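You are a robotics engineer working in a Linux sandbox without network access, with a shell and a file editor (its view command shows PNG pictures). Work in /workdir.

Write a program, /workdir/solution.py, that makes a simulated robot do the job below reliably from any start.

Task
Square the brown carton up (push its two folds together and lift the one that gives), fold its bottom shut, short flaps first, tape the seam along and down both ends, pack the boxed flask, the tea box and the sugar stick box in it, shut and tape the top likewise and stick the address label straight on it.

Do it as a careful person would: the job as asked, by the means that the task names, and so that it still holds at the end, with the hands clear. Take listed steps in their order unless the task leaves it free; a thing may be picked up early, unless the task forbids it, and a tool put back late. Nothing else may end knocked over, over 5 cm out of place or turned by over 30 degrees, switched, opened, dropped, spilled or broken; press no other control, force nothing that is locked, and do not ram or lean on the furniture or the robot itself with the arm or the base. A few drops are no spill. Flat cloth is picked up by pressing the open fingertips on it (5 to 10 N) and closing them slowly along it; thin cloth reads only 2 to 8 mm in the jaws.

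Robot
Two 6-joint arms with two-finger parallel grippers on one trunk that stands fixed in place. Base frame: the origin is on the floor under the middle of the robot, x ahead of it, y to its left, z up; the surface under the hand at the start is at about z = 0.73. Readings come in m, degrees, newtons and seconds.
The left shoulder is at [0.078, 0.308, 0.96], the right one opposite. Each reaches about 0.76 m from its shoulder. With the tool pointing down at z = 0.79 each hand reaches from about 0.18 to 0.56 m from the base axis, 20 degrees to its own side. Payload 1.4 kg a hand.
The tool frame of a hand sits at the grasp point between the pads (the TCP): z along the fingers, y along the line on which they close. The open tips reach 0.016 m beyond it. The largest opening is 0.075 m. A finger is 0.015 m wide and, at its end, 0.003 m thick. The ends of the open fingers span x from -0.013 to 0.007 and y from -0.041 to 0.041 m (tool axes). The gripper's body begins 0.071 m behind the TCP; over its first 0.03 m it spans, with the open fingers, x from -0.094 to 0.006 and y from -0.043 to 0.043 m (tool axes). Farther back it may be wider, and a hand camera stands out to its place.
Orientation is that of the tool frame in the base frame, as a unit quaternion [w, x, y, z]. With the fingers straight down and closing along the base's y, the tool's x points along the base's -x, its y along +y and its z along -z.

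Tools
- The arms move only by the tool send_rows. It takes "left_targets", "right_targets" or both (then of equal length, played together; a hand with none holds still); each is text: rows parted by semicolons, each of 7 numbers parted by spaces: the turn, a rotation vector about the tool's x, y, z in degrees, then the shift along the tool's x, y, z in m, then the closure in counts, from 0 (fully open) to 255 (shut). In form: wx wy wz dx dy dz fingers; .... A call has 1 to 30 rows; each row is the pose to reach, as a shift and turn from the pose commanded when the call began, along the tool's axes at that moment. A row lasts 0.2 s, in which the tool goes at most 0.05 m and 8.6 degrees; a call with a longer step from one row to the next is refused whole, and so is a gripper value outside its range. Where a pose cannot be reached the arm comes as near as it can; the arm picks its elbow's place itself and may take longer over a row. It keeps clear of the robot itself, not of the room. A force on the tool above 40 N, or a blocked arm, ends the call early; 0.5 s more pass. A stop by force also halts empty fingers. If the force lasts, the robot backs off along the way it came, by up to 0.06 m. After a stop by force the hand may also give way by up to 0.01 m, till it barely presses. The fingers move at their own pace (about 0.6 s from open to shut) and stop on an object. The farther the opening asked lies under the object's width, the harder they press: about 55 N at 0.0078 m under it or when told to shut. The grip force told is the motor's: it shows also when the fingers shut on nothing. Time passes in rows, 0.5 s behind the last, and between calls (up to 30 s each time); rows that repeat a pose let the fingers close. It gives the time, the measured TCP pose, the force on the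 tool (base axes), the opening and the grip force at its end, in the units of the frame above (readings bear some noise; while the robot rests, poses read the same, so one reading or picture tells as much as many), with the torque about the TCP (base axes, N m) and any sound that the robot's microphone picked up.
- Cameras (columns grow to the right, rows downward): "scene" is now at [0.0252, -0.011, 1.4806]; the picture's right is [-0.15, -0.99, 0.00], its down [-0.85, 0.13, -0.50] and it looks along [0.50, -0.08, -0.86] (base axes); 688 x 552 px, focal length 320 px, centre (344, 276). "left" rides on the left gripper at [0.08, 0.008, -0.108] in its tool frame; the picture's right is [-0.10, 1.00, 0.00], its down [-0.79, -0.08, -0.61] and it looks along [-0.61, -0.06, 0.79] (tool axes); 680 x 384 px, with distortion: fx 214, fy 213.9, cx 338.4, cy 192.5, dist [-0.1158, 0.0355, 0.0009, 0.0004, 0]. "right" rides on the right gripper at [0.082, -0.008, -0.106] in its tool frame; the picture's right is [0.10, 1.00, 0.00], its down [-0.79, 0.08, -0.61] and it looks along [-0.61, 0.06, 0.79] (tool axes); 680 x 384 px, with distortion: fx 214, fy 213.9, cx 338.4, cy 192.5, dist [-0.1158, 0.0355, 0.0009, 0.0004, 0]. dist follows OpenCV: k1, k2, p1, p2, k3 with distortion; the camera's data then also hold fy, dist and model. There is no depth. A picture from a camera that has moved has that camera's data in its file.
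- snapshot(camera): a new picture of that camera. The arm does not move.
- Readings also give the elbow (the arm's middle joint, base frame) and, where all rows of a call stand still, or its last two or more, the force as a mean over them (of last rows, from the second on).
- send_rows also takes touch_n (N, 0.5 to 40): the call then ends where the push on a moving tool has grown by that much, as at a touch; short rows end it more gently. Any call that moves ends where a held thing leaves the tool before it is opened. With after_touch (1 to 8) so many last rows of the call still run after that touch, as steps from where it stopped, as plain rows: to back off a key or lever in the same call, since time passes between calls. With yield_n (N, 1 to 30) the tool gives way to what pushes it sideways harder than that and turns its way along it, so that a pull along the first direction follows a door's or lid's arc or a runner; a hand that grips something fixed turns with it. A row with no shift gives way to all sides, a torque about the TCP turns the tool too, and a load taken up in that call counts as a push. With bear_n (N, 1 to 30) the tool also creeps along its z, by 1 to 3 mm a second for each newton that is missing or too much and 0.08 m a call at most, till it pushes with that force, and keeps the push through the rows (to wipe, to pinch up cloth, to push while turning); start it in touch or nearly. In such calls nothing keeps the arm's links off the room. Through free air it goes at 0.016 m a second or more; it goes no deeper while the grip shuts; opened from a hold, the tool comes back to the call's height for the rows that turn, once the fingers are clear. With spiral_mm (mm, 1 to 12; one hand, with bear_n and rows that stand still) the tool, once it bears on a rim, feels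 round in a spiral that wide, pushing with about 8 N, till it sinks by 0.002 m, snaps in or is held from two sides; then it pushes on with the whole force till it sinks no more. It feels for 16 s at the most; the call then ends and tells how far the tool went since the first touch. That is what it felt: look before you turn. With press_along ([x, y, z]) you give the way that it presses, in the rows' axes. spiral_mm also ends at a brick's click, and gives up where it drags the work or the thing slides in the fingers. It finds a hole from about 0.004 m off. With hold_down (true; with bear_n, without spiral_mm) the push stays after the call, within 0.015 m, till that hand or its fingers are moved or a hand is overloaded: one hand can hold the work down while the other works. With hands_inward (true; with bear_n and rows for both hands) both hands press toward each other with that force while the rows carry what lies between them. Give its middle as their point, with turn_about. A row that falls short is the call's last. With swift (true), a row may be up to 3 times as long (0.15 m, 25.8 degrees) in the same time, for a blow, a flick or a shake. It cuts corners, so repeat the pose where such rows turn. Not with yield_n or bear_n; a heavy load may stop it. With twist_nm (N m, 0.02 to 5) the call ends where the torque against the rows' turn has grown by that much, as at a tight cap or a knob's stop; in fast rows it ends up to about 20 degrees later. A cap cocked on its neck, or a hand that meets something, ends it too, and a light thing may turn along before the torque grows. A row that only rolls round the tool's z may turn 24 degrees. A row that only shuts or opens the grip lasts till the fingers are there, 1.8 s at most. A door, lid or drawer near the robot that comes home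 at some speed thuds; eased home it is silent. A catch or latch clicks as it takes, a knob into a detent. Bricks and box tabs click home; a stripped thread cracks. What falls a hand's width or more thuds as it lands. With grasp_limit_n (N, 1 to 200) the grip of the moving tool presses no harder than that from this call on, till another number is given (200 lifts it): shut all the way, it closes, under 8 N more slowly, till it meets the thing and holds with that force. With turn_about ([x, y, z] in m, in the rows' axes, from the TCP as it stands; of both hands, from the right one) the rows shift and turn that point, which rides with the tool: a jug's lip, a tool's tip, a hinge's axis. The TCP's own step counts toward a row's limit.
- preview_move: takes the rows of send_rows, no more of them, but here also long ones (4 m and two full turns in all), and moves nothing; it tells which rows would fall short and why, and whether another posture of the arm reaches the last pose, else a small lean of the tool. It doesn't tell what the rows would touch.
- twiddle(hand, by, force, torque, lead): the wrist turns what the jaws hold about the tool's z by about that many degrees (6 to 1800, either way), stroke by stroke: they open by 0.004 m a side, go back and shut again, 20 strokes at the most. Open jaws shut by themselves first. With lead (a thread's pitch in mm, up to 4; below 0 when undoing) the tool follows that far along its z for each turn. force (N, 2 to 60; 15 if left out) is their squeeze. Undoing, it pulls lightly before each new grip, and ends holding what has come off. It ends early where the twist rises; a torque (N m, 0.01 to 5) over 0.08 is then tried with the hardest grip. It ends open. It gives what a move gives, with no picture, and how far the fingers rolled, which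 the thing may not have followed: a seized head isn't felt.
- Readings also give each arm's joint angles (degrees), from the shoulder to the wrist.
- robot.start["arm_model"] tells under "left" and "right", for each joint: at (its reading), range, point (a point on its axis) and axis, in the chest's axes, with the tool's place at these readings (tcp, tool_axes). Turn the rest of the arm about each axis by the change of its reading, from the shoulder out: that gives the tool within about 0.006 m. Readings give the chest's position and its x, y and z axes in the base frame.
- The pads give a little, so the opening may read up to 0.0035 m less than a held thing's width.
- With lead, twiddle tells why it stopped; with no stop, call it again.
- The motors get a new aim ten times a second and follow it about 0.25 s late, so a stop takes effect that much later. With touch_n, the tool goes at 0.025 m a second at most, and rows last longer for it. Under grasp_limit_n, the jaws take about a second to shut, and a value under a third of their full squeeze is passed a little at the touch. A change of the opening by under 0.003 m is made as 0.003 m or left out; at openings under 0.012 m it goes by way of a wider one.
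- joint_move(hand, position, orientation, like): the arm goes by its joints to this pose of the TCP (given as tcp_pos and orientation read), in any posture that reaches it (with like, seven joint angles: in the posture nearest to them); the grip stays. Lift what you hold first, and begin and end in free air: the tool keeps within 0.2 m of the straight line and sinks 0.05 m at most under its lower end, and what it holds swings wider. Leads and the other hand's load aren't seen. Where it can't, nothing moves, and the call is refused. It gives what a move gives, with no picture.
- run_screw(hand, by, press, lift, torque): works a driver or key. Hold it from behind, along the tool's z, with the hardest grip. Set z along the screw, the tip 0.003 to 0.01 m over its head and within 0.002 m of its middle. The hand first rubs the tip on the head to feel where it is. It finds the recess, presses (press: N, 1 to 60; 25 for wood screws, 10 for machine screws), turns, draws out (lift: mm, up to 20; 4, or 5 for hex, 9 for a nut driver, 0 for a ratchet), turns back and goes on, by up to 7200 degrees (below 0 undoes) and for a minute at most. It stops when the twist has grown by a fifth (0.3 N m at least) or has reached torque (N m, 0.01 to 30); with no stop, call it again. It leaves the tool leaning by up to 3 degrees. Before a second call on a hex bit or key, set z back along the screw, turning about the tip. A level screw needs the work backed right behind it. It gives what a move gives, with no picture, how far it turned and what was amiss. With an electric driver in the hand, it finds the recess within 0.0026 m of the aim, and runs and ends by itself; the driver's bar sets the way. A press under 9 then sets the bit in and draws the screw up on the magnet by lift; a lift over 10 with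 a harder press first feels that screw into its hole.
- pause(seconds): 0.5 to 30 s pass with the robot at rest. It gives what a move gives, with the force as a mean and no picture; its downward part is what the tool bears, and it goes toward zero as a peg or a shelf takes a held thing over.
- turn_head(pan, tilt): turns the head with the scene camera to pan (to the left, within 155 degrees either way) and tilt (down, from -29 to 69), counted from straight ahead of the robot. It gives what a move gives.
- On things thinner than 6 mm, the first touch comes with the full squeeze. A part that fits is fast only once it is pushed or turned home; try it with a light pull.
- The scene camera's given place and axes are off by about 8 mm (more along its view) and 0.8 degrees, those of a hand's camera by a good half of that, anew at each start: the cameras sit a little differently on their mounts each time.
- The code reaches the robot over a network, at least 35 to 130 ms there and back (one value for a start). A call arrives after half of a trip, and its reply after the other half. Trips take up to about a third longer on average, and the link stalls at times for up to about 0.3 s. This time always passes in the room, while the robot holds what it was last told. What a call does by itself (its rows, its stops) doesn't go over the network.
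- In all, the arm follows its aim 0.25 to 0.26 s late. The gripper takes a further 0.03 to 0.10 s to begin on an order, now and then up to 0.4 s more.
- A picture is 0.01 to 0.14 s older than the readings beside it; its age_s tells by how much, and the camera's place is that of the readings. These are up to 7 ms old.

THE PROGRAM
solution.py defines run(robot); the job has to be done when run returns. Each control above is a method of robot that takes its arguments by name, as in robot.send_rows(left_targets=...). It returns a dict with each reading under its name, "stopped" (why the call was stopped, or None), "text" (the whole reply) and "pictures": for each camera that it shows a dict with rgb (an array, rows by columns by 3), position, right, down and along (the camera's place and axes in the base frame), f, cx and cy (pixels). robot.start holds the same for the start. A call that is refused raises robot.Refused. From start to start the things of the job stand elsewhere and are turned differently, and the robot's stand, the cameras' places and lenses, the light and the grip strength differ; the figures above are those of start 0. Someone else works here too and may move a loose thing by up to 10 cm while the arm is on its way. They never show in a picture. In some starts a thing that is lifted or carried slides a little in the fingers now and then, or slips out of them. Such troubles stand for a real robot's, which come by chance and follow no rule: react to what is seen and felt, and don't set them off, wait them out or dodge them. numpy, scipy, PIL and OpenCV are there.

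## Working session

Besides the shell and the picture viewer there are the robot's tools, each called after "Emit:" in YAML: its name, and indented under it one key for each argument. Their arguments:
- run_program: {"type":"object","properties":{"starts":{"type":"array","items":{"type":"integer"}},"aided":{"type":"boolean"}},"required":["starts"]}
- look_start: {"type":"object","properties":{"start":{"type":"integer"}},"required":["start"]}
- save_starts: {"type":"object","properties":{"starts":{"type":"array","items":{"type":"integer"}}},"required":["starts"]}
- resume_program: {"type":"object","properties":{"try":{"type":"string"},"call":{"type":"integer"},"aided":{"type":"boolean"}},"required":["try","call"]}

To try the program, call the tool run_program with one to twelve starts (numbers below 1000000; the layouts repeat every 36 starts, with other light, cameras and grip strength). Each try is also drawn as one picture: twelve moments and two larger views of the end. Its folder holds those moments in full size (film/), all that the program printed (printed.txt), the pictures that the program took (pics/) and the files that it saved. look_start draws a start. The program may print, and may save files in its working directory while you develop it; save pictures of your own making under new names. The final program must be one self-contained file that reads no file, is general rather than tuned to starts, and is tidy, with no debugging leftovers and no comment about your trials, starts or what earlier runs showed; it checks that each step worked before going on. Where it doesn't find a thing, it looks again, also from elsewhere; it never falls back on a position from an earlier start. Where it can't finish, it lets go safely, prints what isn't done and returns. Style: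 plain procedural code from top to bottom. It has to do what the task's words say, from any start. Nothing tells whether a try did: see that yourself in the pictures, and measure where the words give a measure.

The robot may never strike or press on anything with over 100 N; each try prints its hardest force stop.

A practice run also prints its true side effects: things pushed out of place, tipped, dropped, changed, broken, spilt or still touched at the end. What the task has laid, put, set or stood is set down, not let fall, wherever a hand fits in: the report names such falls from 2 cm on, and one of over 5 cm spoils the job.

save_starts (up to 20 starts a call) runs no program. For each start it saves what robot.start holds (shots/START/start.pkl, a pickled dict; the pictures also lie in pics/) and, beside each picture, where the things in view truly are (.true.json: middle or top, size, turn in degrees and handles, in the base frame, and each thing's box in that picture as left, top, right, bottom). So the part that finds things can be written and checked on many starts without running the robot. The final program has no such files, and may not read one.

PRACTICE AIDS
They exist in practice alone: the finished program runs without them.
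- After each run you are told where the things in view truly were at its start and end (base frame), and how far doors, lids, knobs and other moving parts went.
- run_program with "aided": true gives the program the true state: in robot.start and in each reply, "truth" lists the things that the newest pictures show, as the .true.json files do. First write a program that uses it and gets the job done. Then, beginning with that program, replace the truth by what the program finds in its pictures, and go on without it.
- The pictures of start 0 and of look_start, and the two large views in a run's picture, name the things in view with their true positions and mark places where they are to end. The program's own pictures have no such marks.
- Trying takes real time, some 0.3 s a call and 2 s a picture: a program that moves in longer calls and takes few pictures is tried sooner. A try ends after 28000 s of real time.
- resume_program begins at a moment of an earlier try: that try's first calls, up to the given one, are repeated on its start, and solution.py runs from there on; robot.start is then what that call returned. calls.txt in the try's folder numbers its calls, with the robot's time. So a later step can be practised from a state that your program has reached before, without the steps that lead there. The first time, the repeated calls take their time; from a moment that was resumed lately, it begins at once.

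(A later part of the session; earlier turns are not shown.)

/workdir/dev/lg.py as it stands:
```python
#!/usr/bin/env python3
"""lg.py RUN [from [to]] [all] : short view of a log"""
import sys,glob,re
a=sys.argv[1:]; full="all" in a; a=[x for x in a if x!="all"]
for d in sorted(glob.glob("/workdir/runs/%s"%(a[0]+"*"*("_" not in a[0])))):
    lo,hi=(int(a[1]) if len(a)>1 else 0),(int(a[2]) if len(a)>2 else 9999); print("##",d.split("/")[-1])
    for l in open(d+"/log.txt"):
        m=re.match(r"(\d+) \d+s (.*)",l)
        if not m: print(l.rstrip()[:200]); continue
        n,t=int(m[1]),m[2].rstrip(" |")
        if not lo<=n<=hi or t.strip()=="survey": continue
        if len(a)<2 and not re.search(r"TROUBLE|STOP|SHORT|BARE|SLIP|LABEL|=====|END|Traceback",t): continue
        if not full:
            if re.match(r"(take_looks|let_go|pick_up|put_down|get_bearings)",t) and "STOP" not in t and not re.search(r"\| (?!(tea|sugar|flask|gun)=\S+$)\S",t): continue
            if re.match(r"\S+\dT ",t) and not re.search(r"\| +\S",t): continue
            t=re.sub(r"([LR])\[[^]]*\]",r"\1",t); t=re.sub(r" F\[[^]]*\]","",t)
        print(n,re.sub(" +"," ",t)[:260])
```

Emit:
run_program:
  starts: [13,19,9,2]
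  aided: true

```text
start 13: the program ran to its end; ended at 996 s after 560 calls; force stops 0; side effects: none; picture: runs/105_start13/film.png
truly, at the start (base frame, m): brown carton middle [0.48, -0.224, 0.732], turned -93.0 degrees; boxed flask middle [0.266, 0.058, 0.757], turned 96.0 degrees; brown carton inside top [0.436, -0.222, 0.818], turned -93.0 degrees; tea box middle [0.403, 0.119, 0.751], turned 27.0 degrees; sugar stick box middle [0.395, -0.005, 0.747], turned -134.0 degrees; address label middle [0.513, 0.06, 0.805], turned -90.0 degrees; brown carton front bottom flap middle [0.387, -0.22, 0.732], turned to 0.0 degrees (shut 90.0, open 0.0); brown carton left bottom flap middle [0.392, -0.185, 0.739], turned to 0.0 degrees (shut 90.0, open 0.0); brown carton back bottom flap middle [0.379, -0.389, 0.742], turned to 0.0 degrees (shut 90.0, open 0.0); brown carton left wall middle [0.482, -0.189, 0.739], turned to 2.0 degrees (shut 90.0, open 0.0); brown carton back wall middle [0.473, -0.394, 0.742], turned to 178.0 degrees (shut 90.0, open 0.0); brown carton left top flap middle [0.572, -0.193, 0.739], turned to 0.0 degrees (shut 90.0, open 0.0); brown carton front top flap middle [0.574, -0.228, 0.732], turned to 0.0 degrees (shut 90.0, open 0.0); brown carton back top flap middle [0.566, -0.398, 0.742], turned to 0.0 degrees (shut 90.0, open 0.0); label feeder middle [0.539, 0.06, 0.767], turned -90.0 degrees
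truly, at the end (base frame, m): brown carton middle [0.432, -0.247, 0.782], turned 146.0 degrees; boxed flask middle [0.53, -0.139, 0.764], turned 145.0 degrees; brown carton inside top [0.481, -0.175, 0.738], turned 146.0 degrees; tea box middle [0.493, -0.178, 0.758], turned -35.0 degrees; sugar stick box middle [0.493, -0.257, 0.755], turned 146.0 degrees; address label middle [0.514, 0.059, 0.805], turned -89.0 degrees; brown carton front top flap middle [0.451, -0.218, 0.859], turned to 53.1 degrees (shut 90.0, open 0.0); red tape gun middle [0.578, -0.644, 0.757], turned 131.0 degrees
truly, parts that move: brown carton front bottom flap turns from 90 (shut) to 0 (open) degrees: 0 at the start, -1.5 to 90.3 on the way, 90 at the end; brown carton left bottom flap turns from 90 (shut) to 0 (open) degrees: 0 at the start, 0 to 118.5 on the way, 89.7 at the end; brown carton back bottom flap turns from 90 (shut) to 0 (open) degrees: 0 at the start, -8.8 to 90.3 on the way, 90 at the end; brown carton left wall turns from 90 (shut) to 0 (open) degrees: 2 at the start, 2 to 105.4 on the way, 87.7 at the end; brown carton back wall turns from 90 (shut) to 0 (open) degrees: 178 at the start, 74.6 to 178 on the way, 92.3 at the end; brown carton left top flap turns from 90 (shut) to 0 (open) degrees: 0 at the start, -5.6 to 112.4 on the way, 88.9 at the end; brown carton front top flap turns from 90 (shut) to 0 (open) degrees: 0 at the start, -3 to 90.3 on the way, 53.1 at the end; brown carton back top flap turns from 90 (shut) to 0 (open) degrees: 0 at the start, -1.3 to 90.3 on the way, 53.1 at the end
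Trying to square the carton: forced.
Trying to pack the sugar: forced.
Trying to shut and tape the top: a short flap doesn't go down.
Starting the strip: forced.
Trying to shut and tape the top: stopped in row 4 (right hand): the arm was blocked (hand on something outside); the commanded pose is now the measured one.
Trying to shut and tape the top: can't find the gun.
Trying to shut and tape the top: can't find the gun.
Trying to shut and tape the top: can't find the gun.
Trying to shut and tape the top: can't find the gun.
Trying to shut and tape the top: can't find the gun.
Trying to shut and tape the top: can't find the gun.
Not done: shut and tape the top, put the gun back, stick the label on.

start 19: the program ran to its end; ended at 903 s after 502 calls; force stops 0; side effects: none; picture: runs/105_start19/film.png
truly, at the start (base frame, m): brown carton middle [0.433, -0.255, 0.732], turned -88.0 degrees; boxed flask middle [0.329, 0.039, 0.757], turned -86.0 degrees; brown carton inside top [0.389, -0.257, 0.818], turned -88.0 degrees; tea box middle [0.446, 0.152, 0.751], turned 112.0 degrees; sugar stick box middle [0.445, -0.055, 0.747], turned 18.0 degrees; address label middle [0.581, -0.009, 0.805], turned -71.0 degrees; brown carton left bottom flap middle [0.342, -0.224, 0.739], turned to 0.0 degrees (shut 90.0, open 0.0); brown carton front bottom flap middle [0.34, -0.259, 0.732], turned to 0.0 degrees (shut 90.0, open 0.0); brown carton left wall middle [0.432, -0.22, 0.739], turned to 2.0 degrees (shut 90.0, open 0.0); brown carton back bottom flap middle [0.346, -0.429, 0.742], turned to 0.0 degrees (shut 90.0, open 0.0); brown carton back wall middle [0.44, -0.425, 0.742], turned to 178.0 degrees (shut 90.0, open 0.0); brown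 carton left top flap middle [0.522, -0.217, 0.739], turned to 0.0 degrees (shut 90.0, open 0.0); brown carton front top flap middle [0.527, -0.252, 0.732], turned to 0.0 degrees (shut 90.0, open 0.0); brown carton back top flap middle [0.534, -0.422, 0.742], turned to 0.0 degrees (shut 90.0, open 0.0); label feeder middle [0.605, -0.001, 0.767], turned -71.0 degrees
truly, at the end (base frame, m): brown carton middle [0.435, -0.238, 0.782], turned 149.0 degrees; boxed flask middle [0.524, -0.123, 0.764], turned -31.0 degrees; brown carton inside top [0.481, -0.164, 0.738], turned 149.0 degrees; tea box middle [0.48, -0.158, 0.758], turned 148.0 degrees; sugar stick box middle [0.504, -0.242, 0.755], turned -30.0 degrees; address label middle [0.581, -0.009, 0.805], turned -71.0 degrees; red tape gun middle [0.49, -0.502, 0.757], turned 122.0 degrees
truly, parts that move: brown carton left bottom flap turns from 90 (shut) to 0 (open) degrees: 0 at the start, -0.4 to 128.3 on the way, 89.8 at the end; brown carton front bottom flap turns from 90 (shut) to 0 (open) degrees: 0 at the start, -1.3 to 90.3 on the way, 90 at the end; brown carton left wall turns from 90 (shut) to 0 (open) degrees: 2 at the start, 2 to 135 on the way, 87.8 at the end; brown carton back bottom flap turns from 90 (shut) to 0 (open) degrees: 0 at the start, -9.5 to 90.3 on the way, 90 at the end; brown carton back wall turns from 90 (shut) to 0 (open) degrees: 178 at the start, 45 to 178 on the way, 92.2 at the end; brown carton left top flap turns from 90 (shut) to 0 (open) degrees: 0 at the start, -3.9 to 112.7 on the way, 89.6 at the end; brown carton front top flap turns from 90 (shut) to 0 (open) degrees: 0 at the start, -2.7 to 90.3 on the way, 53.1 at the end; brown carton back top flap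 turns from 90 (shut) to 0 (open) degrees: 0 at the start, -1.3 to 90.3 on the way, 53.1 at the end
Trying to square the carton: forced.
Trying to pack the flask: -29.0 is not a number from 0 to 255.
Starting the strip: forced.
Trying to shut and tape the top: the right arm doesn't reach.
Trying to shut and tape the top: the right arm doesn't reach.
Trying to shut and tape the top: the right arm doesn't reach.
Trying to shut and tape the top: the right arm doesn't reach.
Trying to shut and tape the top: the right arm doesn't reach.
Trying to shut and tape the top: the right arm doesn't reach.
Trying to shut and tape the top: the right arm doesn't reach.
Trying to shut and tape the top: the right arm doesn't reach.
Not done: shut and tape the top, put the gun back, stick the label on.

start 9: the program ran to its end; ended at 915 s after 558 calls; force stops 0; side effects: wp gun on the floor; picture: runs/105_start9/film.png
truly, at the start (base frame, m): boxed flask middle [0.378, 0.195, 0.757], turned -90.0 degrees; brown carton inside top [0.487, -0.056, 0.818], turned -95.0 degrees; tea box middle [0.504, 0.3, 0.751], turned 173.0 degrees; sugar stick box middle [0.498, 0.122, 0.747], turned 0.0 degrees; address label middle [0.613, 0.21, 0.805], turned -90.0 degrees; brown carton back bottom flap middle [0.422, -0.22, 0.742], turned to 0.0 degrees (shut 90.0, open 0.0); brown carton front bottom flap middle [0.438, -0.051, 0.732], turned to 0.0 degrees (shut 90.0, open 0.0); brown carton left bottom flap middle [0.445, -0.016, 0.739], turned to 0.0 degrees (shut 90.0, open 0.0); brown carton back wall middle [0.515, -0.229, 0.742], turned to 178.0 degrees (shut 90.0, open 0.0); brown carton left wall middle [0.535, -0.025, 0.739], turned to 2.0 degrees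 (shut 90.0, open 0.0); brown carton back top flap middle [0.609, -0.238, 0.742], turned to 0.0 degrees (shut 90.0, open 0.0); brown carton left top flap middle [0.624, -0.033, 0.739], turned to 0.0 degrees (shut 90.0, open 0.0); label feeder middle [0.639, 0.21, 0.767], turned -90.0 degrees
truly, at the end (base frame, m): brown carton middle [0.348, -0.109, 0.782], turned 121.0 degrees; boxed flask middle [0.479, -0.046, 0.764], turned -59.0 degrees; brown carton inside top [0.422, -0.064, 0.738], turned 121.0 degrees; tea box middle [0.423, -0.056, 0.758], turned 121.0 degrees; sugar stick box middle [0.407, -0.137, 0.755], turned -58.0 degrees; address label middle [0.613, 0.21, 0.805], turned -90.0 degrees
truly, parts that move: brown carton back bottom flap turns from 90 (shut) to 0 (open) degrees: 0 at the start, -7.1 to 90.3 on the way, 90.1 at the end; brown carton front bottom flap turns from 90 (shut) to 0 (open) degrees: 0 at the start, -1.4 to 90.1 on the way, 90 at the end; brown carton left bottom flap turns from 90 (shut) to 0 (open) degrees: 0 at the start, 0 to 121.1 on the way, 89.8 at the end; brown carton back wall turns from 90 (shut) to 0 (open) degrees: 178 at the start, 73.8 to 178 on the way, 92.2 at the end; brown carton left wall turns from 90 (shut) to 0 (open) degrees: 2 at the start, 2 to 106.2 on the way, 87.8 at the end; brown carton back top flap turns from 90 (shut) to 0 (open) degrees: 0 at the start, -0.6 to 2 on the way, 0.4 at the end; brown carton left top flap turns from 90 (shut) to 0 (open) degrees: 0 at the start, -1.7 to 11.8 on the way, -1.3 at the end; brown carton front top flap turns from 90 (shut) to 0 (open) degrees: 0 at the start, -2.1 to 4.9 on the way, -1.5 at the end
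Trying to shut and tape the bottom: forced.
Trying to pack the flask: -29.0 is not a number from 0 to 255.
Drawing the left hand back: -29.0 is not a number from 0 to 255.
Drawing the left hand back: the left hand isn't free.
Trying to shut and tape the top: stopped in row 8 (right hand): the held thing left the tool; the commanded pose is now the measured one.
Trying to shut and tape the top: can't find the gun.
Trying to shut and tape the top: can't find the gun.
Trying to shut and tape the top: can't find the gun.
Trying to shut and tape the top: can't find the gun.
Trying to shut and tape the top: can't find the gun.
Trying to shut and tape the top: can't find the gun.
Trying to shut and tape the top: can't find the gun.
Not done: shut and tape the top, put the gun back, stick the label on.

start 2: the program ran to its end; ended at 494 s after 304 calls; force stops 0; side effects: none; picture: runs/105_start2/film.png
truly, at the start (base frame, m): boxed flask middle [0.399, 0.099, 0.757], turned 90.0 degrees; brown carton inside top [0.493, -0.215, 0.818], turned -90.0 degrees; tea box middle [0.518, 0.171, 0.751], turned 33.0 degrees; sugar stick box middle [0.548, -0.028, 0.747], turned 0.0 degrees; address label middle [0.663, 0.06, 0.805], turned -90.0 degrees; brown carton front bottom flap middle [0.444, -0.215, 0.732], turned to 0.0 degrees (shut 90.0, open 0.0); brown carton left bottom flap middle [0.448, -0.18, 0.739], turned to 0.0 degrees (shut 90.0, open 0.0); brown carton back bottom flap middle [0.444, -0.385, 0.742], turned to 0.0 degrees (shut 90.0, open 0.0); brown carton left wall middle [0.538, -0.18, 0.739], turned to 2.0 degrees (shut 90.0, open 0.0); brown carton back wall middle [0.538, -0.385, 0.742], turned to 178.0 degrees (shut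 90.0, open 0.0); brown carton left top flap middle [0.628, -0.18, 0.739], turned to 0.0 degrees (shut 90.0, open 0.0); brown carton front top flap middle [0.632, -0.215, 0.732], turned to 0.0 degrees (shut 90.0, open 0.0); brown carton back top flap middle [0.632, -0.385, 0.742], turned to 0.0 degrees (shut 90.0, open 0.0)
truly, at the end (base frame, m): brown carton middle [0.411, -0.21, 0.866], turned -30.0 degrees; boxed flask middle [0.398, 0.224, 0.757], turned 105.0 degrees; brown carton inside top [0.454, -0.135, 0.911], turned -30.0 degrees; tea box middle [0.555, 0.191, 0.751], turned -27.0 degrees; sugar stick box middle [0.594, 0.296, 0.747], turned 11.0 degrees; address label middle [0.663, 0.06, 0.805], turned -90.0 degrees; brown carton front bottom flap middle [0.428, -0.18, 0.943], turned to 53.1 degrees (shut 90.0, open 0.0)
truly, parts that move: brown carton front bottom flap turns from 90 (shut) to 0 (open) degrees: 0 at the start, 0 to 90.3 on the way, 53.1 at the end; brown carton left bottom flap turns from 90 (shut) to 0 (open) degrees: 0 at the start, -0.2 to 117.4 on the way, 88.9 at the end; brown carton back bottom flap turns from 90 (shut) to 0 (open) degrees: 0 at the start, -8 to 90.3 on the way, 53.2 at the end; brown carton left wall turns from 90 (shut) to 0 (open) degrees: 2 at the start, 2 to 107.1 on the way, 87.8 at the end; brown carton back wall turns from 90 (shut) to 0 (open) degrees: 178 at the start, 72.9 to 178 on the way, 91.8 at the end; brown carton left top flap turns from 90 (shut) to 0 (open) degrees: 0 at the start, -1.5 to 1.5 on the way, -0.2 at the end; brown carton front top flap turns from 90 (shut) to 0 (open) degrees: 0 at the start, -3.2 to 4.9 on the way, -1.4 at the end; brown carton back top flap turns from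 90 (shut) to 0 (open) degrees: 0 at the start, -2.6 to 1.5 on the way, -1.5 at the end
Trying to square the carton: -29.0 is not a number from 0 to 255.
Trying to square the carton: the sugar was moved.
Starting the strip: forced.
Trying to shut and tape the bottom: the right arm doesn't reach.
Trying to shut and tape the bottom: the right arm doesn't reach.
Trying to shut and tape the bottom: the right arm doesn't reach.
Trying to shut and tape the bottom: the right arm doesn't reach.
Trying to shut and tape the bottom: the right arm doesn't reach.
Trying to shut and tape the bottom: the right arm doesn't reach.
Trying to shut and tape the bottom: the right arm doesn't reach.
Trying to shut and tape the bottom: the right arm doesn't reach.
Not done: shut and tape the bottom, lay it on its end, stand it upright, pack the flask, pack the tea, pack the sugar, shut and tape the top, put the gun back, stick the label on.
```

```bash
cd /workdir/dev; for s in 13 19 9 2; do python3 lg.py 105_start$s | grep -v "=====\|BARE\|SLIP" | cut -c1-220 | awk '!(/reach/ && n++>1)' ; done
```

```text
## 105_start13
41 TROUBLE FORCED sugar 8 20
300 TROUBLE FORCED tow [427,-135,730] 46.64986728801651
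371 TROUBLE FORCED sugar 6 22
408 TROUBLE fold_short_flaps:1514 a short flap doesn't go down
468 TROUBLE FORCED gun 27 37
481 lead_gun:1065 |L e[14,-17,16] r7 o44.8 |R e[0,0,0] r0 o63.7 | gun=[598,-662,757,138,174] kt=75 ft=72 STOP stopped in row 4 (right hand): the arm was blocked (hand on something outside); the commanded pose is now the 
560 END real 1223s
## 105_start19
41 TROUBLE FORCED sugar 13 17
131 TROUBLE FORCED tow [460,-254,730] 13.439343788411417
444 TROUBLE FORCED gun 21 37
456 TROUBLE command:214 the right arm doesn't reach
457 lead_gun:1062T |L e[3,-2,-6] r1 o44.6 |R e[2,-1,0] r0 o75.0 | STOP the right arm doesn't reach
502 END real 1122s
## 105_start9
241 TROUBLE FORCED gun 13 32 in=[494,-123,911,-28,0]
279 TROUBLE FORCED tow [472,-153,730] 36.853882921766534
314 TROUBLE stand_back:2179 the left hand isn't free
461 lead_gun:1068 |R e[0,0,0] r0 o0.0 | gun=[347,-480,757,114,176] STOP stopped in row 8 (right hand): the held thing left the tool; the commanded pose is now the measured one
558 END real 1018s
## 105_start2
66 TROUBLE pick_up:990 the sugar was moved
153 TROUBLE FORCED tow [467,-233,730] 16.241086292486763
246 TROUBLE FORCED gun 34 36
258 TROUBLE command:214 the right arm doesn't reach
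259 lead_gun:1062T |L e[4,-2,-3] r1 o44.6 |R e[0,1,-1] r0 o74.7 | STOP the right arm doesn't reach
304 END real 580s
```

```bash
cd /workdir/dev; f(){ python3 lg.py $1 $2 $3 all | sed -E 's/\|L e\S+ r\S+ F\S+ o\S+ //; s/ F\[[-0-9,]+\]//g' | grep -v "  find *$" | cut -c1-170; }; f 105_start13 466 482; f 105_start19 443 456; f 105_start2 245 258;  f 105_start9 240 256 | grep -E "survey|gun="; f 105_start9 440 470
```

```text
## 105_start13
466 cut:2497 |R[609,-486,1128] e[-2,1,-14] r5 o21.7 | gun=[634,-507,1097,-34,96]
467 cut:2498 |R[612,-488,1133] e[0,-1,-9] r2 o51.8 | gun=[589,-648,758,136,176] thud
468 TROUBLE FORCED gun 27 37
469 start_strip:1697 |L[393,-117,848] e[0,-3,-7] r1 o44.4
470 let_go:1044 |R[566,-522,1157] e[2,2,-4] r1 o66.8
471 start_strip:1699T |R[201,-564,1019] e[1,-4,-1] r0 o74.9
478  survey [gun 0.00 ] [gun 0.00 ] [gun 0.51 [577,-688] 131]
479 lead_gun:1062T |R[605,-696,824] e[1,-1,2] r0 o63.7 | gun=[587,-654,757,135,175]
480 lead_gun:1063 |R[614,-706,807] e[5,-6,20] r3 o63.7
481 lead_gun:1065 |R[629,-721,786] e[0,0,0] r0 o63.7 | gun=[598,-662,757,138,174] kt=75 ft=72 STOP stopped in row 4 (right hand): the arm was blocked (hand on something o
## 105_start19
443 cut:2498 |R[594,-488,1169] e[3,0,-2] r1 o51.9 | gun=[540,-555,757,126,176] thud
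444 TROUBLE FORCED gun 21 37
445 start_strip:1697 |L[387,-113,850] e[2,-4,-5] r1 o44.6
446 let_go:1044 |R[541,-508,1196] e[3,-2,-5] r1 o66.9
447 start_strip:1699T |R[202,-560,1020] e[2,0,0] r1 o74.9
448  survey [gun 0.51 [517,-605] 131 err [-21,-47] 5]
449 lead_gun:1062T |R[595,-669,823] e[2,-2,1] r0 o63.8
450 lead_gun:1063 |R[598,-671,784] e[0,1,0] r0 o63.8
451 lead_gun:1065 |R[621,-694,795] e[4,-1,39] r3 o63.8 | gun=[538,-560,757,126,175]
452 lead_gun:1066 |R[615,-691,774] e[-1,2,18] r1 o22.0 | gun=[539,-559,758,132,174]
453 lead_gun:1067 |R[546,-619,764] e[4,-7,8] r1 o22.0 | gun=[498,-507,759,130,179] pen=[874,-915,805,29,83]
454 lead_gun:1068 |R[505,-570,820] e[0,-1,-3] r0 o34.6 | gun=[490,-502,757,122,176]
455 lead_gun:1069T |R[202,-561,1020] e[2,-1,0] r0 o75.0
456  survey [gun 0.52 [450,-531] 129 err [-40,-29] 7]
456 TROUBLE command:214 the right arm doesn't reach
## 105_start2
245 cut:2498 |R[628,-240,1131] e[-1,1,2] r0 o51.9 | gun=[767,-371,780,115,90] thud
246 TROUBLE FORCED gun 34 36
247 start_strip:1697 |L[366,-96,935] e[1,-5,-3] r1 o44.6
248 let_go:1044 |R[599,-289,1165] e[0,3,3] r0 o67.0
249 start_strip:1699T |R[201,-560,1019] e[1,0,-1] r0 o74.9
250  survey [gun 0.72 [679,-306] 133]
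251 lead_gun:1062T |R[698,-334,831] e[-2,-2,3] r0 o63.8 | leaflet=[941,-302,863,-90,0]
252 lead_gun:1063 |R[717,-334,816] e[11,0,26] r4 o64.0 | gun=[778,-373,779,108,90]
253 lead_gun:1065 |R[758,-330,797] e[24,9,35] r7 o64.2 | gun=[784,-389,780,85,90]
254 lead_gun:1066 |R[727,-336,745] e[-7,4,-17] r2 o0.0 | gun=[815,-439,783,101,90]
255 lead_gun:1067 |R[640,-397,746] e[-4,6,-16] r2 o0.0 | gun=[817,-451,779,101,90]
256 lead_gun:1068 |R[580,-389,804] e[-9,3,-25] r4 o33.3
257 lead_gun:1069T |R[200,-559,1019] e[0,1,-1] r0 o74.7
258  survey [gun 0.64 [850,-461] 76]
258 TROUBLE command:214 the right arm doesn't reach
240 cut:2498 |R[486,-351,1152] e[-1,0,-1] r0 o51.9 | gun=[390,-483,757,110,176] C=[453,-199,866,-28,90] thud
248  survey [gun 0.56 [350,-504] 116 err [-41,-21] 6] [tea 0.69 [499,297] -15 err [4,3] 0]
## 105_start9
440 lead_gun:1062T |R[398,-559,838] e[0,-1,3] r0 o59.7
441 lead_gun:1063 |R[396,-558,799] e[-1,-1,4] r0 o59.7
442 lead_gun:1065 |R[394,-551,755] e[0,0,-1] r1 o59.7
443 lead_gun:1066 |R[397,-550,754] e[2,0,-2] r1 o21.7 | gun=[382,-474,757,117,176]
444 lead_gun:1067 |R[370,-565,766] e[2,-1,-6] r1 o21.7 | gun=[345,-492,778,121,132]
445 lead_gun:1068 |R[323,-600,828] e[1,3,-6] r1 o0.0 | gun=[380,-472,757,112,176]
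446 lead_gun:1069T |R[200,-560,1019] e[0,0,-1] r1 o75.1
448 lead_gun:1062T |R[390,-559,836] e[-2,-1,1] r0 o60.0
449 lead_gun:1063 |R[391,-557,799] e[0,0,4] r0 o60.0
450 lead_gun:1065 |R[386,-551,755] e[-2,0,-1] r0 o60.0
451 lead_gun:1066 |R[389,-550,754] e[1,0,-2] r1 o21.7 | gun=[374,-476,758,118,177]
452 lead_gun:1067 |R[363,-565,766] e[1,0,-6] r1 o21.7 | gun=[338,-495,778,122,132]
453 lead_gun:1068 |R[316,-601,829] e[0,4,-6] r1 o0.0 | gun=[370,-474,757,113,175]
454 lead_gun:1069T |R[199,-559,1019] e[-1,1,-1] r0 o74.5
455  survey [gun 0.57 [338,-508] 117 err [-32,-33] 4]
456 lead_gun:1062T |R[390,-573,837] e[0,-2,2] r1 o59.4
457 lead_gun:1063 |R[390,-571,800] e[0,-1,5] r1 o59.4
458 lead_gun:1065 |R[385,-562,753] e[-2,2,-3] r1 o59.4
459 lead_gun:1066 |R[386,-562,753] e[-1,2,-3] r1 o21.7 | gun=[366,-477,757,118,176]
460 lead_gun:1067 |R[362,-577,766] e[2,0,-6] r1 o21.7 | gun=[333,-495,778,121,132]
461 lead_gun:1068 |R[338,-592,796] e[0,0,0] r0 o0.0 | gun=[347,-480,757,114,176] STOP stopped in row 8 (right hand): the held thing left the tool; the commanded pose is n
463 let_go:1044 |R[305,-620,853] e[1,2,-2] r1 o15.1
465 stand_back:2179T |R[198,-561,1020] e[-2,-1,0] r0 o75.1
466  carton recognise_carton:857 upright 0.84 [425,-62] 32 sh1 err [3,2] 1 upright:0.84
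466 ===== 9 shut and tape the top real 933s
467  carton prepare:2129 upright 0.84 [425,-62] 32 sh1 err [3,2] 1
468  survey [gun 0.56 [304,-505] 120 err [-40,-23] 6]
468  plan 0.1s
469  survey gun=[343,-482,758,114,174]
470 lead_gun:1062T |R[360,-570,835] e[-1,-2,0] r0 o60.0
```

```bash
cd /workdir; wc -l src/*.py; ls runs | tail -20
```

```text
   432 src/1_arm.py
   507 src/2_vision.py
   238 src/3_things.py
   233 src/4_erect.py
   423 src/5_close.py
    75 src/6_pack.py
    91 src/7_label.py
   145 src/8_plan.py
    63 src/9_run.py
  2207 total
102_start10
102_start11
102_start13
102_start19
102_start25
102_start30
102_start34
102_start8
102_start9
103_start22
104_start0
104_start11
104_start13
104_start19
104_start8
104_start9
105_start13
105_start19
105_start2
105_start9
```

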